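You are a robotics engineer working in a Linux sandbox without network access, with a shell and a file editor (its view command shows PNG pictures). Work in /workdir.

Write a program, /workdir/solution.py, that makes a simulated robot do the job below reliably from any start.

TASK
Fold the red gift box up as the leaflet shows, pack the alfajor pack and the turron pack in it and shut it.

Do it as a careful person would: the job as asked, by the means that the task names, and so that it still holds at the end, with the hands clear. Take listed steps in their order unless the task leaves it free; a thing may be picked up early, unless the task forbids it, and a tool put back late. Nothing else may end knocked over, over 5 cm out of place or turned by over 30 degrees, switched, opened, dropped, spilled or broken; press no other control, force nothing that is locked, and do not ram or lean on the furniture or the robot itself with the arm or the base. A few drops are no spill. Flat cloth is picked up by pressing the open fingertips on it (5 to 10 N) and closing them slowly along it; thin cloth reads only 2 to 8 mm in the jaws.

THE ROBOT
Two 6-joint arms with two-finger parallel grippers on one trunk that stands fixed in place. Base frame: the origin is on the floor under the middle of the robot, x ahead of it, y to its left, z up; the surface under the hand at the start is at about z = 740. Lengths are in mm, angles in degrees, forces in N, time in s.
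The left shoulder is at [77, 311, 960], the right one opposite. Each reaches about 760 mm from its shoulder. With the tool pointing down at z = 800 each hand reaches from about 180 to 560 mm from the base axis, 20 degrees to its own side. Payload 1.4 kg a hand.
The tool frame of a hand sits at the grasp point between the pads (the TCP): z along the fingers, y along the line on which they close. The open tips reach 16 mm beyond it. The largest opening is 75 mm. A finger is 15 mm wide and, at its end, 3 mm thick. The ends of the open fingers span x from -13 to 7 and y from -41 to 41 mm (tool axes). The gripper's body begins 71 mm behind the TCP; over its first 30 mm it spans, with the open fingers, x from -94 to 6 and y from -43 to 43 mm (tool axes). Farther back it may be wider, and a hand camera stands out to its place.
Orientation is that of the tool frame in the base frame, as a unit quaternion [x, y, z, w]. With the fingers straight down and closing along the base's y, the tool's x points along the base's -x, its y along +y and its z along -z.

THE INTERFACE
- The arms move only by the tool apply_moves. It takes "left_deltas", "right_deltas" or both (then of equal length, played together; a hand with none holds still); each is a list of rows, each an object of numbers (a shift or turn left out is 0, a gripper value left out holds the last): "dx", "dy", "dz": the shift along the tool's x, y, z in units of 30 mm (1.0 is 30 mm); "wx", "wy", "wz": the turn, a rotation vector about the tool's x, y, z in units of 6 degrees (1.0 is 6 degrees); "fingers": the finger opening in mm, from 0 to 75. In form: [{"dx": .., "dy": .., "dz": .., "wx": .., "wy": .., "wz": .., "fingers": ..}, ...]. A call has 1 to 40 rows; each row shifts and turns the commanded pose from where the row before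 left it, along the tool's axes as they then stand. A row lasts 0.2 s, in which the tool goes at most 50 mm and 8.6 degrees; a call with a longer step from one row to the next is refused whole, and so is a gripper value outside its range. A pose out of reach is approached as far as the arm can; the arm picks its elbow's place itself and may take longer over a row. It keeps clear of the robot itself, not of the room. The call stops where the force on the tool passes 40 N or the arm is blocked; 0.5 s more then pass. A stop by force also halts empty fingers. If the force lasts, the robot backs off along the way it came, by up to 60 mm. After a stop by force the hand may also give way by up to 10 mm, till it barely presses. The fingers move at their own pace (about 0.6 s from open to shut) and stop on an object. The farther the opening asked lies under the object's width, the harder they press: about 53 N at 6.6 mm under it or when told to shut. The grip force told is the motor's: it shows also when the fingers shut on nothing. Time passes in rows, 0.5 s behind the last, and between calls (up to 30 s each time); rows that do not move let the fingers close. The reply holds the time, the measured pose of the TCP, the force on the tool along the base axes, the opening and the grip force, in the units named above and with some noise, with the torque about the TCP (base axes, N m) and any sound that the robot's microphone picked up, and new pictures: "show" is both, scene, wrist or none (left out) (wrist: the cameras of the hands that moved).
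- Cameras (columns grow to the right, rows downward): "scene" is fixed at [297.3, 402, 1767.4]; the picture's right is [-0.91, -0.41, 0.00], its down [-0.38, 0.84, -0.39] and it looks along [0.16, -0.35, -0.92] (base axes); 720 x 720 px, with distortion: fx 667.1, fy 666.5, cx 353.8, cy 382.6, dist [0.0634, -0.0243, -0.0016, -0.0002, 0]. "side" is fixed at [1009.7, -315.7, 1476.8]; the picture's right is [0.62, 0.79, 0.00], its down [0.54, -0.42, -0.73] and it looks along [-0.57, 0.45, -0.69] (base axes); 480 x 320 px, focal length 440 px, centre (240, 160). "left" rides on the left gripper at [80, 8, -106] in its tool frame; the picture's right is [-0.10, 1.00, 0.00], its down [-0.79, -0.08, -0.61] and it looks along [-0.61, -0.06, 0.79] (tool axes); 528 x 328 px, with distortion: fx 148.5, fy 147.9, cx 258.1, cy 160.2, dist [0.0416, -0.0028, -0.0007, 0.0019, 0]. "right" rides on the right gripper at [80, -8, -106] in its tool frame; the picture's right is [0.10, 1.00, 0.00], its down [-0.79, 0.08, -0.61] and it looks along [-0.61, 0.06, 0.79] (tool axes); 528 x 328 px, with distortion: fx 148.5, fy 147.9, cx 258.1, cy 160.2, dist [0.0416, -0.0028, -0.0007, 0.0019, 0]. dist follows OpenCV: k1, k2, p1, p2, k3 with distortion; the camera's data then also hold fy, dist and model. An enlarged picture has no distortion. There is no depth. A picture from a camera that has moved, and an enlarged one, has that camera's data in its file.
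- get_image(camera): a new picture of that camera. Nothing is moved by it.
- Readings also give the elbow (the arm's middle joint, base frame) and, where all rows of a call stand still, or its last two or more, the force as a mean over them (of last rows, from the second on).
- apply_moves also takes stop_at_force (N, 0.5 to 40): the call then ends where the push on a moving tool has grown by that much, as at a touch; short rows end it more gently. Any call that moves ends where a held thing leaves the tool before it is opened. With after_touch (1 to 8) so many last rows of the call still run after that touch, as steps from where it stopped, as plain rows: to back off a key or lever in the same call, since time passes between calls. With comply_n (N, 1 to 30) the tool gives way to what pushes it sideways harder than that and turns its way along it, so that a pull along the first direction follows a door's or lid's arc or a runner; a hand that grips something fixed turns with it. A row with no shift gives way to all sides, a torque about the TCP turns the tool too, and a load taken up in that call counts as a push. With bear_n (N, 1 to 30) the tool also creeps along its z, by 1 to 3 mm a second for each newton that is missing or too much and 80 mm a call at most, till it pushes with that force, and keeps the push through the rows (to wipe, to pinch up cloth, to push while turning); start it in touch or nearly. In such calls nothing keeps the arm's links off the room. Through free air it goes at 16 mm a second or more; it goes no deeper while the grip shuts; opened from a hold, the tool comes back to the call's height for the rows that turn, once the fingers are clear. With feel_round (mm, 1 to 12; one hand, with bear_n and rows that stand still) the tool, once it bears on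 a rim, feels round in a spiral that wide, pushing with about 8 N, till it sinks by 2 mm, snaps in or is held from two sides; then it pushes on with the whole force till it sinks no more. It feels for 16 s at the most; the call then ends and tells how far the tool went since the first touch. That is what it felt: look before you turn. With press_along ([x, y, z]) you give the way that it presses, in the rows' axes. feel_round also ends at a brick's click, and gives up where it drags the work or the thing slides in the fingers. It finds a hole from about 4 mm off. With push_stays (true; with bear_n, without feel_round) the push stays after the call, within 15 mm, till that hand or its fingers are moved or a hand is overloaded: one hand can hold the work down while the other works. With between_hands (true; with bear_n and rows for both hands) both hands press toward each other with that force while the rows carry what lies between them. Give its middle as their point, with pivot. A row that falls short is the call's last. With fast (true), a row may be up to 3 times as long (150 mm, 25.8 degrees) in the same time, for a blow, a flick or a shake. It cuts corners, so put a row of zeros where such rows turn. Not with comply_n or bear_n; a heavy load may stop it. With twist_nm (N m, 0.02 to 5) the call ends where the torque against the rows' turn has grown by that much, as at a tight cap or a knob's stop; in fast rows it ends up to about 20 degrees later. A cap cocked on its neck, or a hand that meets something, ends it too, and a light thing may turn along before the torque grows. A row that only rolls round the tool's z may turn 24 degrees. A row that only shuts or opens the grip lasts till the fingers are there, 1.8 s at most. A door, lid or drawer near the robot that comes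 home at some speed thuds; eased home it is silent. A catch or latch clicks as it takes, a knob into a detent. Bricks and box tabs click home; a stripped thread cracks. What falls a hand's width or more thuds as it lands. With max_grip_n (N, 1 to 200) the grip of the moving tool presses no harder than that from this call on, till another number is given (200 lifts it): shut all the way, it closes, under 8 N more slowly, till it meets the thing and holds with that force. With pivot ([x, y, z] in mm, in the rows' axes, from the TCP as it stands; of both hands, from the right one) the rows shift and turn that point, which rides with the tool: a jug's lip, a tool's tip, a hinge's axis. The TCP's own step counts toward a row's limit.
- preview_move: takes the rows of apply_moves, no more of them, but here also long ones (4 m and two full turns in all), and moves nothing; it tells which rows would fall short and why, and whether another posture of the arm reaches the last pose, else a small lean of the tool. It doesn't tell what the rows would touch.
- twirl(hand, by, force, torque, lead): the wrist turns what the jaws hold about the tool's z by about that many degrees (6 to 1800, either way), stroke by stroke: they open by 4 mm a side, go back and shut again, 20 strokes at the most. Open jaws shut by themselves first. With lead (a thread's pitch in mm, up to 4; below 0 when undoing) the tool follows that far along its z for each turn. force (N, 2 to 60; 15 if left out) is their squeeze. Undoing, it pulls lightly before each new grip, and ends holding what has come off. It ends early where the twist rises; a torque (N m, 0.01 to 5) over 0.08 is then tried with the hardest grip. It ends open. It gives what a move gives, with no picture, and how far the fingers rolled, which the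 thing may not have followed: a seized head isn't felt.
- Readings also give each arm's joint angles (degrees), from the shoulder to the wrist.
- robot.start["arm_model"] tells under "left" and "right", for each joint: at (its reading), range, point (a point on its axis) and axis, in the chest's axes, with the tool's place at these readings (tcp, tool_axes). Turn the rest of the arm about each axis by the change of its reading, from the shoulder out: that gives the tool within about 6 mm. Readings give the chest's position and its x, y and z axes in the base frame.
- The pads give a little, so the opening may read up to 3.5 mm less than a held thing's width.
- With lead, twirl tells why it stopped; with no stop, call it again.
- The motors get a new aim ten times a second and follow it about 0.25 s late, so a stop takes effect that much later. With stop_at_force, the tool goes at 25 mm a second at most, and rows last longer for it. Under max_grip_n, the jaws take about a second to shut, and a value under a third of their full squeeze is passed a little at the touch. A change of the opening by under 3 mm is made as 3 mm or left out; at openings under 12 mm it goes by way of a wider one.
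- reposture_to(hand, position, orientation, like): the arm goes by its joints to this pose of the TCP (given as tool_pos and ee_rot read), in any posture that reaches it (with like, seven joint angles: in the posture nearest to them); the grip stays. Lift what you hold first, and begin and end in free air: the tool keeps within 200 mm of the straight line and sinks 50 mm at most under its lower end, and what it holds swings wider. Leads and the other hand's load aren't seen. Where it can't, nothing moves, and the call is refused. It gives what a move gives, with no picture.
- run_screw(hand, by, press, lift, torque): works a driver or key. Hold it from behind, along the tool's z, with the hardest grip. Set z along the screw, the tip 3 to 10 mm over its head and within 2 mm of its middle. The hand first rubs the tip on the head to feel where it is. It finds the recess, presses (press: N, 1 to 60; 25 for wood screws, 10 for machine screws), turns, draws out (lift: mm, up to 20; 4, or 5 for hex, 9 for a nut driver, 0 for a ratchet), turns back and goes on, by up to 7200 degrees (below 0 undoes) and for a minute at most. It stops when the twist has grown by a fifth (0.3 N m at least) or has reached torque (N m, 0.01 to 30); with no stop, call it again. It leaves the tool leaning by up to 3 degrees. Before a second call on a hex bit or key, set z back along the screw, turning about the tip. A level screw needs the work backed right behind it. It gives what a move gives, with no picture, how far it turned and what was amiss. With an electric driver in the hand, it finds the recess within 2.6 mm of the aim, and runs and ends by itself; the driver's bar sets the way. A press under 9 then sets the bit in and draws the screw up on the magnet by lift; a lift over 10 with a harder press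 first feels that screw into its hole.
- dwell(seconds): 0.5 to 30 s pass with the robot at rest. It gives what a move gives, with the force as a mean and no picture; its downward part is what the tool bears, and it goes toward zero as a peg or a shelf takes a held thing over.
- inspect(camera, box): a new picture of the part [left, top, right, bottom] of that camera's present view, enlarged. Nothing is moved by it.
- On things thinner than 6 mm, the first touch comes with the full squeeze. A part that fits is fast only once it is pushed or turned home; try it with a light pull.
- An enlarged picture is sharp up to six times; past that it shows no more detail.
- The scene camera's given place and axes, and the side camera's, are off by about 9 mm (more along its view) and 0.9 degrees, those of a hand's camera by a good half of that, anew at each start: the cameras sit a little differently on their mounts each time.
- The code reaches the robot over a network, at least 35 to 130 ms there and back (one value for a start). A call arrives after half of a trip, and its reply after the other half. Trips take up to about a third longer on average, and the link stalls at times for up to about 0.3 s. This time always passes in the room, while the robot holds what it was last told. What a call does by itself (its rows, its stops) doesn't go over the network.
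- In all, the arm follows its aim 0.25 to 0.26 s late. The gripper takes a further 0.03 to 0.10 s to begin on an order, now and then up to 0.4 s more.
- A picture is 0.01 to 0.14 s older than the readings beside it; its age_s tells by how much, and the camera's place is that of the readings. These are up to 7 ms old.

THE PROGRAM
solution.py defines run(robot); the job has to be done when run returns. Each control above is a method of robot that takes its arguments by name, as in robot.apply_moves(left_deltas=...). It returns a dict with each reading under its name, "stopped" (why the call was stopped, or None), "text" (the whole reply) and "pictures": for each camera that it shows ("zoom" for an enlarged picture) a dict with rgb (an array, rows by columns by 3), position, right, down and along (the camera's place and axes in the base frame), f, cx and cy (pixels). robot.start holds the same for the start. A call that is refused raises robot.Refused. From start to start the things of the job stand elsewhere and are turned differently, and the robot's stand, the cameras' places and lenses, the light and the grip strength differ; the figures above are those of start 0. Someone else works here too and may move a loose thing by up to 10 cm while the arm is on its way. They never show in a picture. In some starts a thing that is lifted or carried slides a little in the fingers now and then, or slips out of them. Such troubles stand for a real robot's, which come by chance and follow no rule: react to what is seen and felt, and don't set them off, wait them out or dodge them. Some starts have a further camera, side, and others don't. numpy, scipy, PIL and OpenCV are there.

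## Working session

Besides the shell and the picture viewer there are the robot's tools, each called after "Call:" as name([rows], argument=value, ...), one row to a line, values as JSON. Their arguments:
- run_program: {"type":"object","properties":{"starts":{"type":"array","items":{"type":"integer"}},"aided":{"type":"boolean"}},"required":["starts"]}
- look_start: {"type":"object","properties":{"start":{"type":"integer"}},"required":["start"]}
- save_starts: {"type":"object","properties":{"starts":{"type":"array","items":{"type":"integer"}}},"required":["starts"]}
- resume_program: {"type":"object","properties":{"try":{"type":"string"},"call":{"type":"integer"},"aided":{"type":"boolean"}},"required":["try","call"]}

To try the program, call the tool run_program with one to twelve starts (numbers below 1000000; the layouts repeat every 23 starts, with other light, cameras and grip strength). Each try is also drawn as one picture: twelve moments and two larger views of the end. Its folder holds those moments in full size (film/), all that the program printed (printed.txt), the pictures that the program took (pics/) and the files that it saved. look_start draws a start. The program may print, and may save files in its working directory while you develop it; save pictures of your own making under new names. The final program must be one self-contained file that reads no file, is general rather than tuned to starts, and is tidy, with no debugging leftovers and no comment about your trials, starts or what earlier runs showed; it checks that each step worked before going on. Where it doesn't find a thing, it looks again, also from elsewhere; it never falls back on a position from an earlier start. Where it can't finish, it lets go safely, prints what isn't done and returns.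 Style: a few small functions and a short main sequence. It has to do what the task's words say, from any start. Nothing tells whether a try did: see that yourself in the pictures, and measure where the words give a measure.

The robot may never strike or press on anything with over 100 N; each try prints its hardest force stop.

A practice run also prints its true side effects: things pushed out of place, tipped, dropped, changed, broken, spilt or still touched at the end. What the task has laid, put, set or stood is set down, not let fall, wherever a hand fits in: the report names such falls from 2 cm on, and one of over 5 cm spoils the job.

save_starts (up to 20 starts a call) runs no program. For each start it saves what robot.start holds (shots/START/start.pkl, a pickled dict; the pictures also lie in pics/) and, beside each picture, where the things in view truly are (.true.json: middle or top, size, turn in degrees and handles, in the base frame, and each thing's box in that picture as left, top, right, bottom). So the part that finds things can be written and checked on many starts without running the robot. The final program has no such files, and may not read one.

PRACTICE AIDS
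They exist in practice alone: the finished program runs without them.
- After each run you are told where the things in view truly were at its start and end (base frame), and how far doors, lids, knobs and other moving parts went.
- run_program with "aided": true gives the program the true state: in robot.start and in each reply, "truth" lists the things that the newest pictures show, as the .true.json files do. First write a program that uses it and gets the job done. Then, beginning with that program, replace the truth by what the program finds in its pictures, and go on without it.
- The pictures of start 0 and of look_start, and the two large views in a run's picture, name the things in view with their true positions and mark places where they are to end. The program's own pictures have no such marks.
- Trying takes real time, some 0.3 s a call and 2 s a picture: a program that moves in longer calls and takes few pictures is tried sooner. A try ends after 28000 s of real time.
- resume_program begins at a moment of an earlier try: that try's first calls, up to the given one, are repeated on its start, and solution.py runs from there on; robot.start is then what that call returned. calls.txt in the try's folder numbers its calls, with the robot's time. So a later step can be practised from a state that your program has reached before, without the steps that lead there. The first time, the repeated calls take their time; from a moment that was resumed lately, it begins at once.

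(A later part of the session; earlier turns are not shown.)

```bash
cd /workdir; cat src/f_pack.py src/g_lid.py; cat dev.py build.py; cat lg.sh ov.sh
```

```text
# ---------------------------------------------------------------- packing

def find_pack(job, name):
    """A pack's top, as the scene camera has it, or else the right hand's camera from a few places over the table."""
    rig, arm = job.rig, job.rig.right
    score, top = find_label(rig.scene_view(), name, MID_TABLE, 380)
    dev.log("  scene label", name, round(score, 2), top[:3, 3], round(yaw_of(top)))  #D
    for spot in product((400, 530), (-330, -190, -60), [TABLE + 28]):
        if score < SEEN:
            rig.move({arm: [viewpoint(arm, spot + 20 * Z, 10, 0, 0)]}, FAST)
            score, top = find_label(rig.hand_view(arm), name, pose(spot), 90)
            dev.log("  hand label", name, round(score, 2), top[:3, 3], round(yaw_of(top)))  #D
    if score < SEEN:
        raise Failed(f"the {name} is not to be seen")
    return top


def astride(top, fingers, lift=0, ahead=0):
    """The fingers on both sides of a pack whose top has this pose, pointing down and along its x."""
    return Goal(top @ tool((ahead - 2, 0, lift - 14.5), (sin(38), 0, -cos(38)), X), fingers)


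def pick_pack(job, name):
    rig, arm = job.rig, job.rig.right
    top = find_pack(job, name)
    for _ in range(4):
        top = max((top, top @ pose(turn=180 * Z)), key=lambda way: arm.room([astride(way, 72), astride(way, 72, 65, 5)]))
        go(job, {arm: within_reach(arm, (astride(top, 72, 65, ahead) for ahead in (-10, 5, 20)), 3)})
        score, seen = find_label(rig.hand_view(arm), name, top, 110)
        dev.log("  close label", name, round(score, 2), seen[:3, 3], round(yaw_of(seen)))  #D
        if score < SEEN:
            raise Failed(f"the {name} is no longer to be seen")
        top, before = seen @ pose(turn=180 * Z * (seen[:3, 0] @ top[:3, 0] < 0)), top
        if np.linalg.norm(step(before, top), axis=1).max() < 20:
            rig.move({arm: [astride(top, 72, lift) for lift in (30, 0, 0)]})
            rig.move({arm: [astride(top, 0)]}, max_grip_n=20)
            if not 43 < arm.opening < 52:
                raise Failed(f"the {name} is not between the fingers")
            return top
    raise Failed(f"the {name} does not stay in its place")


def packed(job, x):
    """Whether something hides the red floor at this place, where the walls let the scene camera look in."""
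    view = job.rig.scene_view()
    eye = place(inv(job.box), view.pose[:3, 3])
    spots = np.array([*product(range(x - 16, x + 17, 4), range(-40, 51, 5), [CARD + 20])], float)
    at_rim = spots + (eye - spots) * 45 / (eye[2] - CARD - 20)
    spots = spots[(abs(at_rim[:, :2]) < (82, 54)).all(1)]
    dev.log("  packed", len(spots), np.percentile(sample(view.warm, view.project(place(job.box, spots))), (25, 50, 75)) * 100)  #D
    return np.median(sample(view.warm, view.project(place(job.box, spots)))) < 0.33


def put_pack(job, name, x):
    """Lay the pack across the box with its end against the back wall, which leaves room for the flap at the front."""
    rig, arm = job.rig, job.rig.right

    def at(x, y, height, fingers=None):
        return astride(job.box @ pose((x, y, CARD + 20), 90 * Z), fingers, height)

    bring_to(job, station(job, 65, 115))
    top = pick_pack(job, name)
    way_back = [astride(top, 0, lift) for lift in (40, 5, 0)]
    try:
        rig.move({arm: way_back[:1]})
        locate(job, [], job.loose)
        way_back.insert(0, at(170, -50, 85))
        rig.move({arm: [way_back[0], at(x, -30, 85)]})
        way_back.insert(0, at(x, -30, 85))
        locate(job, [arm], job.loose)
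        rig.move({arm: [at(x, -15, 80), at(x, 8, 73), at(x, 8, 45), at(x, 14, 20), at(x, 13, -1)]}, 15)
    except rig.troubles:
        if arm.opening > 40:
            rig.move({arm: way_back})
        raise
    rig.move({arm: [at(x, 13, -1, 55), at(x, 13, -1), at(x, 3, 85), at(170, -50, 100)]}, holding=False, max_grip_n=200)
    park(job, arm)
    locate(job, [], job.loose)
    if not packed(job, x):
        raise Failed(f"the {name} is not in its place in the box")


def pack_alfajor(job):
    put_pack(job, "alfajor", -31)


def pack_turron(job):
    put_pack(job, "turron", 31)


# ---------------------------------------------------------------- the lid

def panel_at(job, panel, angle, lid=0):
    return fold(job.box, {**job.angles, "lid": lid, panel: angle})[panel]


def fold_flap(job):
    arm = job.rig.right

    def on_flap(angle, fingers=0, back=0):
        return Goal(panel_at(job, "flap", angle) @ tool((48 + back, 269, CARD / 2), -X, Y), fingers)

    bring_to(job, station(job, 65, 115))
    hover(job, lambda: {arm: on_flap(0, 50)}, 55, [arm])
    job.rig.move({arm: [Goal(raised(on_flap(0).pose, 45)), on_flap(0, 50), on_flap(0)]})
    if arm.opening < 1:
        raise Failed("the flap is not between the fingers")
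    crease(job, arm, [*map(on_flap, range(15, 106, 15))], [on_flap(85), on_flap(62), on_flap(62, 24), on_flap(62, 24, 50)], 5)
    let_go(job, arm, 35)
    job.angles["flap"] = 60


def fold_wings(job):
    """Both at once, so that the box is not turned; they go past the right angle in turns, to keep the wrists apart."""
    rig = job.rig

    def on_wing(arm, angle, fingers=0, lift=0, slope=16):
        s = outward(arm)
        grip = tool((s * 113, 190, CARD / 2), (-s * cos(slope), -sin(slope), 0), Y)
        return Goal(panel_at(job, arm.name + " wing", angle) @ pose(lift * Y) @ grip, fingers)

    def both(*stages, **options):
        rig.move({arm: [on_wing(arm, *stage) for stage in stages] for arm in rig.arms}, **options)

    bring_to(job, station(job, 65, 115), 16)
    hover(job, lambda: {arm: on_wing(arm, 0, 44, 0, 38) for arm in rig.arms}, 60, rig.arms)
    both((0, 44, 50, 38), (0, 44, 0, 38))
    both((0, 0, 0, 38), max_grip_n=15)
    if min(arm.opening for arm in rig.arms) < 1:
        raise Failed("a wing is not between the fingers")
    both((15, 0, 0, 31), (30, 0, 0, 24), (45, 0, 0, 19), (60,), (78,))
    for ahead in rig.arms:
        rig.move({arm: [on_wing(arm, angle if arm is ahead else 184 - angle) for angle in (92, 106)] for arm in rig.arms})
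        dev.zoom(job.rig, job.box[:3, 3], 200)  #D
        rig.wait(4)
    both((75,), (60,), (60, 20), (60, 20, 55, 25), max_grip_n=200)
    job.angles.update({"left wing": 60, "right wing": 60})


def lead_wings_in(job):
    """With a fingertip of each hand behind the lid and the other on a wing, tip the lid till the wings are between the side walls."""
    rig = job.rig

    def fork(arm, out, gap, fingers, lid=0, lift=0):
        s = outward(arm)
        lagging = panel_at(job, "lid", lid) @ about((0, 204, 0), min(0, 48 - lid) * X)
        return Goal(lagging @ tool((s * out, 204 + lift, fingers / 2 - gap), (-s * cos(33), -sin(33), 0), Y), fingers)

    def forks(*stages):
        rig.move({arm: [fork(arm, *stage) for stage in stages] for arm in rig.arms}, 12, holding=False)

    hover(job, lambda: {arm: fork(arm, 126, 8, 47) for arm in rig.arms}, 45, rig.arms)
    forks((126, 8, 47, 0, 30), (126, 8, 47), (93, 7, 47), (69, 4, 38))
    dev.zoom(job.rig, job.box[:3, 3], 200)  #D
    forks(*((69, 0, 34, lid) for lid in range(9, 46, 9)), (71, 0, 30, 54), (73, 0, 27, 61), (74, 0, 26, 68))
    dev.zoom(job.rig, job.box[:3, 3], 200)  #D
    rig.wait(6)
    forks((73, 0, 27, 58), (71, 4, 34, 46), (105, 8, 42, 42), (115, 8, 42, 25, 70))
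    job.angles.update({"lid": 38, "left wing": 87, "right wing": 87})
    job.loose = []
    dev.zoom(job.rig, job.box[:3, 3], 200)  #D


def side_look(job):
    """Measure the lid, which the right hand's camera sees in profile, and its flap."""
    rig, free = job.rig, ["lid", "flap"]
    locate(job)
    go(job, {rig.right: Goal(job.box @ tool((190, 0, 110), (-cos(28), 0.3, -sin(28)), Z), 75)})
    views = [rig.hand_view(rig.right), rig.scene_view()]
    for _ in range(2):
        job.angles = match_angles(views, job.box, job.angles, free)
    job.box, job.angles, points = fit_box(views, job.box, job.angles, free, 4, (7, 4, 2))
    dev.log("  side look", points, {k: round(job.angles[k]) for k in free})  #D


def shut_lid(job):
    """The left hand backs the box. One finger of the right bends the flap in; the other brings the lid down and presses it home."""
    rig = job.rig
    left, right = rig.arms

    def backing(gap, lift=0):
        return Goal(job.box @ tool((0, 66.5 + gap, 36 + lift), (sin(62), 0, -cos(62)), Y), 0)

    def fork(lid, flap, reach, on_lid=0, on_flap=3, gap=0):
        behind, ahead = pushing(lid - gap, np.interp(flap, (45, 100), (88, 76)), 0, on_lid), pushing(lid + flap, reach, 0, on_flap)
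        tip = np.array(ahead[:2]) + 114.8 * np.array([cos(lid), sin(lid)])
        rise, run = tip - behind[:2]
        span = np.hypot(rise, run) - 4
        return Touch(*tip, max(0, np.degrees(np.arctan2(-rise, run))), np.add(behind.force, ahead.force), span, -span / 2 - 2)

    def on_lid(lid, fingers, force):
        return pushing(lid, 76, 6, force)._replace(fingers=fingers, aside=fingers / 2 + 2)

    def plan():
        lid, back = job.angles["lid"], min(job.angles["lid"] - 2, 44)
        return across(job, right, "lid", -10, [
            [fork(lid, 45, 50, 0, 0, 3), *(fork(*stage) for stage in np.linspace((lid, 60, 51, 0, 2, 3), (back, 126, 46, 0, 3, 1), 7))],
            [fork(*stage) for stage in np.linspace((back + 5, 126, 45, 1.5), (71, 122, 36, 1.5), 7)],
            [fork(73, 106, 30, 1.5, 0), on_lid(75, 50, 2), on_lid(75, 75, 2), on_lid(84, 75, 4), on_lid(92, 75, 9)]], 48)

    side_look(job)
    go(job, {left: backing(30, 50)})
    rig.move({left: [backing(30), backing(10), backing(-6)]}, 15)
    hover(job, lambda: {right: plan()[0][0]}, 30, [right])
    bend, tuck, shut = plan()
    rig.move({right: bend}, 10, holding=False)
    dev.snap(job.rig, "right")  #D
    rig.move({right: tuck[:5]}, SLOW, holding=False)  #D
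    dev.snap(job.rig, "right")  #D
    tuck = tuck[5:]  #D
    rig.move({right: tuck}, SLOW, holding=False)
    dev.snap(job.rig, "right")  #D
    rig.move({right: shut}, SLOW, holding=False)
    rig.move({left: [backing(30), backing(40, 70)]})
    rig.wait(4)
    let_go(job, right, 60)
    job.angles.update(lid=90, flap=90)
    park(job, left)
    side_look(job)
    park(job, right)
    dev.zoom(job.rig, job.box[:3, 3], 200)  #D
    if job.angles["lid"] < 77:
        raise Failed("the lid is not shut")
# dev-only helper, pasted in front of the program by build.py
import json as _json, pickle as _pickle, time as _time, numpy as _np
_np.set_printoptions(precision=1,suppress=True,linewidth=220)
def short(k): return k.replace(' wall','').replace('wall ','').replace('left ','L').replace('right ','R').replace('front ear','Fe').replace('back ear','Be').replace('lid wing','wing').replace('tuck ','')
class Dev:
    def __init__(s):
        s.f=open('log.txt','w'); s.calls=0; s.truth={}; s.clock=0; s.n=0; s.retry=RETRY
    def log(s,*a): print(f'[{s.calls} {s.clock:.0f}s]',*a,file=s.f,flush=True)
    def wrap(s,robot):
        class W:
            start=robot.start; Refused=robot.Refused
            def __getattr__(w,n):
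                def f(**kw):
                    r=getattr(robot,n)(**kw); s.calls+=1; s.clock=r.get('clock',s.clock)
                    for t in r.get('truth') or []: s.truth[t['name'].replace('red gift box ','')]=dict(t,call=s.calls)
                    for l in r['text'].split('\n'):
                        if any(k in l for k in('short','stopped','sound','click','heard','thud')): s.log('!!',l[:230])
                    return r
                return f
        return W()
    def moved(s,rig,paths,reply):
        for arm in paths:
            T=arm.true(force=arm.force); g=paths[arm][-1].pose
            s.log('   ',arm.name[0].upper(),'tip',place(T,(1,0,16)),'off',place(T,(1,0,16))-place(g,(1,0,16)),'F',arm.force,'w',arm.opening)
    def saw(s,reply):
        T={k:t for k,t in s.truth.items() if t['call']==s.calls}
        if T and any(abs(t.get('now',0))>0.9 for t in T.values()):
            b=T.get('red gift box')
            s.log('    truth',(b['centre'],b['yaw'],b['tilt']) if b else '',' '.join(f"{short(k)}={t['now']:.0f}" for k,t in sorted(T.items()) if abs(t.get('now',0))>1.9))
    def keep(s,job,cam,v,free):
        d={k:x for k,x in vars(v).items() if k not in('rgb','red','warm','card')}
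        _pickle.dump(dict(view=d,jpg=cv2.imencode('.jpg',v.rgb[...,::-1].astype('uint8'),[cv2.IMWRITE_JPEG_QUALITY,97,cv2.IMWRITE_JPEG_SAMPLING_FACTOR,0x111111])[1],box=job.box,angles=job.angles,free=list(free),reads=[a.read for a in job.rig.arms],tools=[a.true() for a in job.rig.arms],truth=s.truth,step=s.step),open(f'look_{s.calls:03d}_{cam}.pkl','wb'))
    def snap(s,rig,*cams):
        for c in cams: s.saw(rig.robot.get_image(camera=c))
    def zoom(s,rig,point,mm=160,cam='scene'):
        if cam not in rig.robot.start['pictures'] and cam not in s.cams: return
        v=s.cams[cam]; u,w=v.project(point); h=v.focal[0]*mm/_np.linalg.norm(point-v.pose[:3,3]); H,W=v.red.shape
        s.saw(rig.robot.inspect(camera=cam,box=[int(max(0,u-h)),int(max(0,w-h)),int(min(W,u+h)),int(min(H,w+h))]))
    def save(s,name,job):
        rig=job.rig; s.step=name
        st=dict(calls=s.calls,name=name,scene=rig.scene_pose,arms=[{k:v for k,v in vars(a).items()} for a in rig.arms],job={k:v for k,v in vars(job).items() if k!='rig'},
                cams={k:{a:b for a,b in vars(v).items() if a not in('rgb','red','warm','card')}|{'shape':v.red.shape} for k,v in s.cams.items()})
        _pickle.dump(st,open(f'state_{name}.pkl','wb')); s.log('=== state before',name,'call',s.calls)
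    def begin(s,job,steps):
        rig=job.rig; r=rig.robot.start
        s.cams={k:View(p) for k,p in (r.get('pictures') or {}).items() if k in('scene','side')}
        first=0
        if r['clock']>1:
            key=_np.r_[r['left_tool_pos'],r['right_tool_pos']]
            st=min((_pickle.loads(b) for b in STATES),key=lambda t:_np.linalg.norm(_np.r_[t['arms'][0]['read'][:3,3],t['arms'][1]['read'][:3,3]]-key))
            rig.scene_pose=st['scene']; s.calls=st['calls']
            for a,d in zip(rig.arms,st['arms']):
                vars(a).update(d)
                if 'drops' in d: a.drop=_np.median(a.__dict__.pop('drops') or [0])
            vars(job).update(st['job']); first=[n for n,_ in steps].index(FIRST or st['name'])
            for k,d in st['cams'].items():
                v=View.__new__(View); vars(v).update(d); v.red=_np.zeros(d['shape']); s.cams[k]=v
        last=[n for n,_ in steps].index(LAST)+1 if LAST else len(steps)
        return steps[first:last]
dev=Dev()
"""build.py [final] [last=<step name>] [state.pkl ...]"""
import sys,glob
args=sys.argv[1:]
src=''.join(open(f).read() for f in sorted(glob.glob('src/*.py')))
if 'final' in args:
    out=''.join(l for l in src.splitlines(True) if not l.rstrip().endswith('#D'))
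else:
    last=next((a[5:] for a in args if a.startswith('last=')),None)
    states=[open(a,'rb').read() for a in args if a.endswith('.pkl')]
    retry=next((a[6:] for a in args if a.startswith('retry=')),'loosen_front loosen_flap')
    if retry=='all': retry=' '.join(l[4:].split('(')[0] for l in src.splitlines() if l.startswith('def '))
    first=next((a[6:] for a in args if a.startswith('first=')),None)
    out=f'FIRST={first!r}\n'+f'RETRY={retry!r}\nLAST={last!r}\nSTATES={states!r}\n'+open('dev.py').read()+src
open('solution.py','w').write(out); compile(out,'solution.py','exec'); print(len(out.splitlines()),'lines')
#!/bin/bash
# lg.sh <run glob, e.g. 050_start6> [from step] [to step]   (V=grep -v pattern, W=width, KEEP=x)
d=$(ls -d /workdir/runs/*$1 | tail -1); echo $d $(date +%T)
awk -v a="${2:-.}" -v b="${3:-NEVER}" '/=== state before/{ if($0~b && on) exit; if($0~a) on=1 } on' $d/log.txt | grep -v -E "${V:-^$}" | sed -E "s/  */ /g; s/ (LBe|LFe|RBe|RFe|Linner|Louter|Ltop|Rinner|Router|Rtop|back|front)=(8[7-9]|9[0-2])${KEEP}//g; s/\[ /[/g" | cut -c1-${W:-230}
#!/bin/bash
# ov.sh <run no>: failures and sounds per start
for d in /workdir/runs/$1*; do echo "${d##*/}: $(grep -E "FAILED|!!| room |before end" $d/log.txt | grep -v "click, click" | sed -E 's/=== state before //; s/ call [0-9]+//; s/ \(the readings.*//; s/the commanded pose.*//; s/  +/ /g' | cut -c1-130 | tr '\n' ';')"; done
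```

```bash
cd /workdir; ./ov.sh 056; ./ov.sh 058
```

```text
056_start1: [3 2s] box [388. 116.] 144 room 192.0 676.0 -171.86278689531318;[47 74s] !! stopped in row 2 (right hand): the force on the tool passed its limit at 40 N;[47 74s] FAILED loosen_front a move was cut short: stopped in row 2 (right hand): the force on the tool passed its limit at 40 N;[357 633s] end;
056_start11: [3 2s] box [348. 144.] -112 room 176.0 664.0 -107.3235767409379;[46 72s] !! stopped in row 5 (left hand): the force on the tool passed its limit at 52 N;[46 72s] FAILED loosen_front a move was cut short: stopped in row 5 (left hand): the force on the tool passed its limit at 52 N;[362 634s] end;
056_start13: [3 2s] box [376. 44.] -48 room 176.0 656.0 -196.2086501952233;[275 452s] FAILED close_left_side the tabs did not click home;[327 544s] !! stopped in row 13 (right hand): the held thing left the tool; ;[327 544s] FAILED pack_turron a move was cut short: stopped in row 13 (right hand): the held thing left the tool; ;[421 702s] end;
056_start15: [3 2s] box [420. 200.] -56 room 244.0 696.0 27.50301740966794;[50 75s] !! stopped in row 3 (left hand): the force on the tool passed its limit at 47 N;[50 75s] FAILED loosen_front a move was cut short: stopped in row 3 (left hand): the force on the tool passed its limit at 47 N;[152 258s] FAILED fold_left_ears an ear is not folded in;[179 304s] FAILED fold_left_ears an ear is not folded in;[216 366s] FAILED fold_left_ears an ear is not folded in;
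056_start2: [3 2s] box [488. 240.] -116 room 296.0 740.0 -65.18218304407829;[207 357s] !! stopped in row 7 (right hand): the held thing left the tool; ;[253 432s] !! stopped in row 1 (right hand): the held thing left the tool; ;[253 432s] FAILED pack_alfajor a move was cut short: stopped in row 1 (right hand): the held thing left the tool; ;[363 616s] end;
056_start22: [3 2s] box [376. 108.] -52 room 160.0 620.0 -140.8323742583737;[356 608s] end;
056_start3: [3 2s] box [476. 176.] -32 room 240.0 724.0 -19.170350613900595;[201 362s] !! stopped in row 8 (right hand): the held thing left the tool; ;[232 420s] !! stopped in row 8 (left hand): the held thing left the tool; ;[363 640s] FAILED shut_lid the lid is not shut;[395 684s] end;
056_start4: [3 2s] box [464. 208.] -8 room 284.0 720.0 -46.64443161377659;[196 353s] !! stopped in row 8 (right hand): the held thing left the tool; ;[328 585s] end;
058_start100: [3 2s] box [548. 124.] 28 room 296.0 736.0 -152.14279164059573;[344 606s] end;
058_start101: [3 2s] box [472. 112.] -48 room 244.0 736.0 -91.48553854101468;[285 479s] !! stopped in row 7 (right hand): the held thing left the tool; ;[285 479s] FAILED pack_alfajor a move was cut short: stopped in row 7 (right hand): the held thing left the tool; ;[305 498s] FAILED pack_alfajor the alfajor is not to be seen;[325 516s] FAILED pack_alfajor the alfajor is not to be seen;
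058_start102: [3 2s] box [508. 136.] 24 room 252.0 744.0 -57.91136902619236;[52 69s] !! left hand out of reach, approached as far as the arm can: row 2 (row 2: the arm would meet the robot's body; short by ;[52 69s] FAILED loosen_front a move was cut short: a pose was out of reach;[57 77s] !! right hand out of reach, approached as far as the arm can: row 9 (row 9: joint 4 at its end (1 is at the shoulder); sh;[77 100s] !! stopped in row 2 (left hand): the force on the tool passed its limit at 40 N;[77 100s] FAILED loosen_front a move was cut short: stopped in row 2 (left hand): the force on the tool passed its limit at 40 N;[365 609s] end;
058_start104: [3 2s] box [484. 184.] 68 room 312.0 732.0 -132.73121052146664;[99 130s] !! stopped in row 18 (left hand): the held thing left the tool; ;[374 612s] end;
058_start106: [3 2s] box [444. 156.] -116 room 236.0 672.0 -129.5;[411 661s] end;
058_start107: [3 2s] box [400. 192.] -56 room 224.0 676.0 21.381041000451347;[392 629s] FAILED shut_lid the lid is not shut;[424 672s] end;
058_start108: [3 2s] box [488. 100.] -60 room 292.0 772.0 -158.8462252068292;[220 359s] !! stopped in row 9 (right hand): the held thing left the tool; ;[367 604s] end;
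058_start110: [3 2s] box [464. 84.] -84 room 292.0 744.0 -172.18198303832372;[281 469s] FAILED close_left_side the left side wall does not stand off the table;[416 712s] end;
058_start92: [3 2s] box [472. 100.] 8 room 228.0 724.0 -108.0;[141 231s] FAILED fold_left_ears an ear is not folded in;[355 605s] end;
058_start97: [3 2s] box [452. 164.] -72 room 252.0 716.0 -104.3236900178766;[266 437s] FAILED close_right_side the tabs did not click home;[304 512s] !! stopped in row 10 (right hand): the held thing left the tool; ;[364 612s] FAILED pack_alfajor the alfajor is not between the fingers;[474 805s] end;
058_start98: [3 2s] box [420. 140.] -120 room 268.0 732.0 -201.48627671788822;[325 523s] FAILED close_left_side the tabs did not click home;[446 747s] end;
058_start99: [3 2s] box [488. 120.] -4 room 316.0 844.0 -126.81613882613658;[324 568s] end;
```

```bash
cd /workdir; ./lg.sh 058_start101 pack_alfajor; ./lg.sh 058_start97 pack_alfajor fold_flap; ls runs/058_start101* runs/058_start101*/pics | tail -60 | tr '\n' ' '
```

```text
/workdir/runs/058_start101 04:10:11
[276 467s] === state before pack_alfajor call 276
[277 467s] truth ([431.0, 63.0, 741.0], -86.0, 0) Linner=96 Ltop=83
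[277 467s] scene fit [441.5 67.5] -86.1 [205, 205] {'lid': 0}
[278 467s] truth ([431.0, 63.0, 741.0], -86.0, 0) Linner=96 Ltop=83
[278 467s] scene label alfajor 0.85 [501.6 -146.2 760. ] 176
[279 471s] R tip [488.3 -146.6 809.8] off [-1.3 -1.2 -0.7] F [0.4 0.8 -0.5] w 71.8
[280 471s] truth ([431.0, 63.0, 741.0], -86.0, 0) Linner=96 Rinner=98 Rtop=81
[280 471s] close label alfajor 0.79 [510.9 -142.4 768. ] 176
[281 474s] R tip [507.7 -141.7 753.5] off [-1.2 0.5 -0. ] F [0. 0.7 -0.6] w 71.8
[282 476s] R tip [507.7 -142.6 752.5] off [-1.2 -0.3 -1. ] F [-1. 0.3 0.8] w 47.8
[283 477s] R tip [506.3 -142.4 789.3] off [-2.6 -0.2 -4.2] F [0.2 0.6 -1.4] w 47.8
[284 477s] truth ([431.0, 63.0, 741.0], -86.0, 0) Linner=96 Rinner=98 Rtop=81
[284 477s] scene fit [441.5 67.6] -86.1 [202, 202] {'lid': 0}
[285 479s] !! stopped in row 7 (right hand): the held thing left the tool; the commanded pose is now the measured one
[285 479s] R tip [403.4 -98.3 833.6] off [-4.1 -194.6 0.1] F [-0.4 0.1 -0.7] w 36.0
[285 479s] FAILED pack_alfajor a move was cut short: stopped in row 7 (right hand): the held thing left the tool; the commanded pose is now the measured one
[286 480s] L tip [228.9 482.5 962.1] off [-0.1 0.7 0.1] F [0.4 1.1 0.4] w 45.2
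[286 480s] R tip [403.7 -98.5 833.7] off [0. -0.3 -0.2] F [-0.1 -0.8 0. ] w 51.0
[287 482s] L tip [228.9 482.5 1021.3] off [-0.2 0.4 -0.8] F [0.1 -1.1 -0.8] w 45.2
[288 483s] L tip [230.4 484.3 961.2] off [-0.1 1.5 1.2] F [0.4 1. 0.8] w 45.2
[289 484s] R tip [367.7 -100.9 880.9] off [0.6 0. -0.3] F [1.5 0. -0.5] w 51.0
[290 486s] R tip [230.9 -484.1 961.5] off [0.4 -1.2 1.5] F [-0.4 -0.4 0.6] w 51.0
[291 486s] truth ([431.0, 63.0, 741.0], -86.0, 0) Linner=96 Ltop=83
[291 486s] scene fit [441.5 67.6] -86.2 [203, 203] {'lid': 0}
[292 486s] truth ([431.0, 63.0, 741.0], -86.0, 0) Linner=96 Ltop=83
[292 486s] scene fit [441.5 67.5] -86.2 [203, 203] {'lid': 0}
[293 486s] truth ([431.0, 63.0, 741.0], -86.0, 0) Linner=96 Ltop=83
[293 486s] scene label alfajor 0.61 [420. -109.5 768. ] 178
[294 490s] R tip [309.1 -322.1 891.4] off [1.8 -0.2 -0.7] F [1.1 0.7 0.4] w 75.0
[295 490s] truth ([431.0, 63.0, 741.0], -86.0, 0) Ltop=83 Rinner=98 Rtop=81
[295 490s] hand label alfajor 0.47 [438.8 -458.7 768. ] -29
[296 492s] R tip [311.5 -217.5 892.4] off [0. 1.1 0.3] F [0.7 0.1 0.5] w 75.0
[297 492s] truth ([431.0, 63.0, 741.0], -86.0, 0) Rinner=98 Rtop=81
[297 492s] hand label alfajor 0.48 [427.1 -94.1 768. ] 6
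[298 493s] R tip [321.9 -113.5 892.5] off [-2. 0.1 0.4] F [0.3 -0.8 0.7] w 75.0
[299 493s] truth ([431.0, 63.0, 741.0], -86.0, 0) Ltop=83 Rinner=98 Rtop=81
[299 493s] hand label alfajor 0.46 [524.7 -57.3 768. ] -155
[300 495s] R tip [434.6 -323.7 894. ] off [-2.5 0.4 1.9] F [-1.9 -1.3 -0.7] w 75.0
[301 495s] truth ([431.0, 63.0, 741.0], -86.0, 0) Ltop=83 Rinner=98 Rtop=81
[301 495s] hand label alfajor 0.47 [627.3 -410.8 768. ] 166
[302 496s] R tip [439.3 -212.2 893.4] off [-0. -1. 1.3] F [-0.2 -0.1 0. ] w 75.0
[303 496s] truth ([431.0, 63.0, 741.0], -86.0, 0) Ltop=83 Rinner=98 Rtop=81
[303 496s] hand label alfajor 0.47 [422.3 -93.2 768. ] 6
[304 498s] R tip [446.4 -103.1 890.5] off [-0.7 -0.7 -1.6] F [-1.4 -0.6 -1.1] w 75.0
[305 498s] truth ([431.0, 63.0, 741.0], -86.0, 0) Ltop=83 Rinner=98 Rtop=81
[305 498s] hand label alfajor 0.46 [617.2 -130. 768. ] -7
[305 498s] FAILED pack_alfajor the alfajor is not to be seen
[306 499s] L tip [229.5 483.1 959.5] off [-0.1 -0.1 -0.9] F [0.8 -0.1 0.2] w 60.2
[306 499s] R tip [446.5 -101.8 890.6] off [-0.5 1. -0.3] F [-0.2 -0.6 -0.2] w 75.0
[307 500s] L tip [229.6 482.2 1018.5] off [0.4 -0.7 -1. ] F [-0.9 -1.4 -1.3] w 60.2
[308 502s] L tip [230. 482.4 958.8] off [-0.5 -0.5 -1.2] F [-1. -0.3 -0.6] w 60.2
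[309 503s] R tip [437.8 -105.2 947.3] off [0.3 1.4 -2.3] F [1.3 0.5 -0.6] w 75.0
[310 505s] R tip [230.9 -482.7 960.9] off [0.4 0.1 0.9] F [0.9 -0.9 1.5] w 75.0
[311 505s] truth ([431.0, 63.0, 741.0], -86.0, 0) Linner=96 Ltop=83
[311 505s] scene fit [441.5 67.5] -86.2 [204, 204] {'lid': 0}
[312 505s] truth ([431.0, 63.0, 741.0], -86.0, 0) Linner=96 Ltop=83
[312 505s] scene fit [441.5 67.5] -86.2 [203, 202] {'lid': 0}
[313 505s] truth ([431.0, 63.0, 741.0], -86.0, 0) Linner=96 Ltop=83
[313 505s] scene label alfajor 0.61 [420. -109.5 768. ] 178
[314 509s] R tip [306.6 -321.8 891.4] off [-0.6 0.1 -0.6] F [0.8 0.9 0.9] w 75.0
[315 509s] truth ([431.0, 63.0, 741.0], -86.0, 0) Ltop=83 Rinner=98 Rtop=81
[315 509s] hand label alfajor 0.47 [438.8 -458.7 768. ] -29
[316 511s] R tip [309.6 -218. 892.5] off [-1.8 0.6 0.5] F [0.1 -0.2 0.3] w 75.0
[317 511s] truth ([431.0, 63.0, 741.0], -86.0, 0) Rinner=98 Rtop=81
[317 511s] hand label alfajor 0.47 [425. -93.4 768. ] 6
[318 512s] R tip [322.4 -112.7 892.6] off [-1.5 0.9 0.5] F [-0.9 0.3 0.4] w 75.0
[319 512s] truth ([431.0, 63.0, 741.0], -86.0, 0) Ltop=83 Rinner=98 Rtop=81
[319 512s] hand label alfajor 0.46 [539.4 -50.9 768. ] -154
[320 514s] R tip [437.2 -322.9 891. ] off [0.1 1.2 -1. ] F [-1.4 0.4 -0.8] w 75.0
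[321 514s] truth ([431.0, 63.0, 741.0], -86.0, 0) Ltop=83 Rinner=98 Rtop=81
[321 514s] hand label alfajor 0.47 [635.1 -412.8 768. ] 166
[322 515s] R tip [441.5 -211.5 891.1] off [2.1 -0.3 -1. ] F [0. -0.7 1.5] w 75.0
[323 515s] truth ([431.0, 63.0, 741.0], -86.0, 0) Ltop=83 Rinner=98 Rtop=81
[323 515s] hand label alfajor 0.47 [424.3 -93. 768. ] 6
[324 516s] R tip [446.6 -103. 891. ] off [-0.5 -0.7 -1.1] F [-1.4 -0.7 -0.5] w 75.0
[325 516s] truth ([431.0, 63.0, 741.0], -86.0, 0) Ltop=83 Rinner=98 Rtop=81
[325 516s] hand label alfajor 0.47 [653.1 -76.3 768. ] -162
[325 516s] FAILED pack_alfajor the alfajor is not to be seen
[326 518s] L tip [230.7 482.6 959.3] off [-0.1 0.1 0.2] F [-0.6 0.1 0.8] w 75.0
[326 518s] R tip [447.3 -101.4 891.2] off [0.2 1.3 -0. ] F [-0.8 -0.7 -0.7] w 75.0
[327 520s] L tip [231.2 482.9 1018.8] off [0.2 0. -0.4] F [0. -0.2 -0.5] w 75.0
[328 521s] L tip [230.9 483.7 960.6] off [0.4 0.9 0.6] F [-0.1 -0.6 -0.4] w 75.0
[329 522s] R tip [438.2 -104.8 948.6] off [-0.3 1. -2. ] F [-0.6 -1.3 0. ] w 75.0
[330 524s] R tip [231. -480.9 961.2] off [0.5 2. 1.2] F [0.4 0. -0.2] w 75.0
/workdir/runs/058_start97 04:10:11
[358 600s] === state before pack_alfajor call 358
[359 600s] truth ([424.0, 62.0, 741.0], -88.0, 0)
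[359 600s] scene fit [444.5 59.1] -86.3 [331, 284] {'lid': 0}
[360 600s] truth ([424.0, 62.0, 741.0], -88.0, 0)
[360 600s] scene label alfajor 0.82 [404.4 -216.8 768. ] -71
[361 605s] R tip [404.9 -203.2 814.8] off [4.4 2.3 -3.7] F [0. -0.3 0.6] w 71.7
[362 605s] truth ([424.0, 62.0, 741.0], -88.0, 0) Rinner=102 Rtop=77
[362 605s] close label alfajor 0.83 [405.5 -218.5 768. ] -71
[363 607s] R tip [415.7 -219.9 769.2] off [10.9 -3.3 15.7] F [-6.7 5.2 24. ] w 71.4
[364 612s] R tip [434.3 -214.3 768.7] off [29.5 2.3 15.2] F [0.3 2.5 16.8] w 31.4
[364 612s] FAILED pack_alfajor the alfajor is not between the fingers
[365 614s] L tip [231.5 480.9 961.1] off [0.4 -0.5 0.1] F [-0.1 -0.1 0. ] w 45.4
[365 614s] R tip [433.4 -216.5 768.9] off [1.9 -1. 2.8] F [-1. -1. 0.1] w 46.2
[366 615s] L tip [232.8 480.5 989.7] off [1.1 -0.3 -1.4] F [-1. -1. -0.6] w 45.4
[367 616s] L tip [235.7 483.1 960.5] off [5.2 0.3 0.5] F [-1. 0.1 0. ] w 45.4
[368 617s] R tip [418.3 -177.9 814.6] off [1.7 0.6 0.8] F [0.3 -0.6 0. ] w 46.2
[369 619s] R tip [229.4 -477. 959.3] off [-1.1 5.8 -0.7] F [-0.9 -0.3 0.1] w 46.2
[370 619s] truth ([424.0, 62.0, 741.0], -88.0, 0)
[370 619s] scene fit [444.5 59.1] -86.3 [335, 336] {'lid': 0}
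[371 619s] truth ([424.0, 62.0, 741.0], -88.0, 0)
[371 619s] scene fit [444.5 59.1] -86.3 [335, 332] {'lid': 0}
[372 619s] truth ([424.0, 62.0, 741.0], -88.0, 0)
[372 619s] scene label alfajor 0.76 [443.3 -213.6 768. ] -72
[373 625s] R tip [440.7 -200.1 818. ] off [1.1 2.2 -0.5] F [0.3 0.8 0.9] w 72.2
[374 625s] truth ([424.0, 62.0, 741.0], -88.0, 0) Rinner=102 Rtop=77
[374 625s] close label alfajor 0.76 [445.9 -217. 768. ] -72
[375 627s] R tip [452.4 -217.7 769.6] off [7.1 -2.6 16.1] F [-4.4 4.7 19.1] w 72.0
[376 630s] R tip [459.3 -219.2 769.4] off [13.9 -4.1 15.9] F [-1.6 1.4 15.4] w 47.3
[377 631s] R tip [444.3 -215.7 795.1] off [-1.1 -0.7 1.6] F [-0.9 -0.2 -1.5] w 47.3
[378 631s] truth ([424.0, 62.0, 741.0], -88.0, 0) Rinner=102 Rtop=77
[378 631s] scene fit [444.5 59.1] -86.3 [336, 337] {'lid': 0}
[379 637s] R tip [409.7 86.2 833.3] off [-0.9 -1.8 -0.2] F [-0.8 -1.6 -1.2] w 47.3
[380 637s] truth ([424.0, 62.0, 741.0], -88.0, 0) Rinner=102 Rtop=77
[380 637s] scene fit [444.4 59.2] -86.4 [319, 321] {'lid': 0}
[381 637s] truth ([424.0, 62.0, 741.0], -88.0, 0) Rinner=102 Rtop=77
[381 637s] hand fit [444.2 63.6] -87.5 85 {'lid': -3}
[382 640s] R tip [461. 101.4 764.8] off [7.1 6.4 17.3] F [-3.5 -1.1 11.9] w 47.3
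[383 645s] R tip [401.4 -108.7 849.9] off [1.6 -0.1 1.4] F [1. 0.4 -0.4] w 55.2
[384 647s] R tip [231.9 -482.3 962.7] off [1.4 0.5 2.7] F [0.2 -0.1 0.7] w 55.2
[385 647s] truth ([435.0, 67.0, 741.0], -88.0, 0)
[385 647s] scene fit [456.4 65. ] -86.2 [273, 283] {'lid': 0}
[386 647s] truth ([435.0, 67.0, 741.0], -88.0, 0)
[386 647s] packed 171 [12.5 14.7 17.5]
[386 647s] === state before pack_turron call 386
[387 647s] truth ([435.0, 67.0, 741.0], -88.0, 0)
[387 647s] scene fit [456.6 65.1] -86.3 [295, 277] {'lid': 0}
[388 650s] L tip [232.2 480.2 956.3] off [1.7 -2.6 -3.7] F [-0.1 -0.1 0.9] w 45.4
[388 650s] R tip [235. -482.5 963.6] off [4.5 0.4 3.6] F [0.3 -0.9 0.7] w 55.2
[389 653s] L tip [392.7 90.2 822.8] off [-2. 5. -4.7] F [-0.1 0.7 0.2] w 54.3
[390 653s] truth ([435.0, 67.0, 741.0], -88.0, 0) Rinner=102 Rtop=77
[390 653s] scene fit [457.3 65.7] -86.7 [259, 93] {'lid': 0}
[391 653s] truth ([435.0, 67.0, 741.0], -88.0, 0) Rinner=102 Rtop=77
[391 653s] hand fit [454.5 64. ] -86.3 79 {'lid': 0}
[392 657s] L tip [393.9 84.3 770.4] off [0.3 0.1 -2.1] F [0.5 -0.6 1.8] w 2.2
[393 659s] L tip [370.9 83.7 770.4] off [-2.7 0. -2.1] F [-1.4 1. -1.2] w 2.0
[394 659s] truth ([414.0, 69.0, 742.0], -86.0, 0) Rinner=102 Rtop=77
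[396 662s] L tip [332.3 77.4 838.6] off [-0.3 -2.7 -1.9] F [0.4 -0.7 -0.5] w 30.0
[397 664s] L tip [233. 480.7 963.8] off [2.5 -2.1 3.8] F [0.1 0.8 0.8] w 30.0
[398 664s] truth ([414.0, 68.0, 741.0], -86.0, 0)
[398 664s] scene label turron 0.82 [497.6 -186.5 768. ] -71
[399 669s] R tip [495.5 -176.6 818.9] off [1.9 -1.5 0.4] F [0.3 0.7 0.2] w 72.2
[400 669s] truth ([414.0, 68.0, 741.0], -86.0, 0) Rinner=102 Rtop=77
[400 669s] close label turron 0.84 [499.7 -191.1 768. ] -71
[401 671s] R tip [499.9 -190.4 754.1] off [0.9 -1.1 0.6] F [-0.1 -1.1 -0.2] w 72.2
[402 673s] R tip [499.7 -190.3 752.8] off [0.7 -1.1 -0.7] F [0.4 -0.2 -0.7] w 47.9
[403 674s] R tip [497.8 -189.6 791.4] off [-1.3 -0.4 -2.1] F [-0.7 -0.5 -1. ] w 47.9
[404 674s] truth ([414.0, 68.0, 741.0], -86.0, 0) Rinner=102 Rtop=77
[404 674s] scene fit [431.1 64.8] -85.5 [193, 193] {'lid': -1}
[405 679s] R tip [399.5 30.7 834.9] off [-2.2 -0.6 1.4] F [-1. -1.7 -1.3] w 47.9
[406 679s] truth ([414.0, 68.0, 741.0], -86.0, 0) Rinner=102 Rtop=77
[406 679s] scene fit [430.8 65.3] -85.5 [205, 79] {'lid': -1}
[407 679s] truth ([414.0, 68.0, 741.0], -86.0, 0) Rinner=102 Rtop=77
[407 679s] hand fit [432.9 69.5] -85.6 77 {'lid': 2}
[408 683s] R tip [446.5 38.7 748.3] off [0.2 -0.7 0.8] F [0.2 -0.3 -0.4] w 47.9
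[409 687s] R tip [393.2 -105. 849.1] off [-0.9 -1. 0.6] F [-0.3 -0.6 -0.7] w 54.9
[410 689s] R tip [229.6 -484.4 960.4] off [-0.9 -1.6 0.4] F [-0.5 0.5 -1.1] w 54.9
[411 689s] truth ([414.0, 68.0, 741.0], -86.0, 0)
[411 689s] scene fit [430.9 64.8] -85.2 [191, 0] {'lid': -1}
[412 689s] truth ([414.0, 68.0, 741.0], -86.0, 0)
[412 689s] packed 171 [8.1 15.7 34. ]
285_zoom.json 285_zoom.png 288_scene.json 288_scene.png 290_scene.json 290_scene.png 291_left.json 291_left.png 292_right.json 292_right.png 296_left.json 296_left.png 298_left.json 298_left.png 302_left.json 302_left.png 306_scene.json 306_scene.png 307_scene.json 307_scene.png 309_right.json 309_right.png 313_scene.json 313_scene.png 320_scene.json 320_scene.png 321_scene.json 321_scene.png 322_scene.json 322_scene.png 324_right.json 324_right.png 326_right.json 326_right.png 328_right.json 328_right.png 330_right.json 330_right.png 332_right.json 332_right.png 334_right.json 334_right.png 340_scene.json 340_scene.png 341_scene.json 341_scene.png 342_scene.json 342_scene.png 344_right.json 344_right.png 346_right.json 346_right.png 348_right.json 348_right.png 350_right.json 350_right.png 352_right.json 352_right.png 354_right.json 354_right.png 
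```

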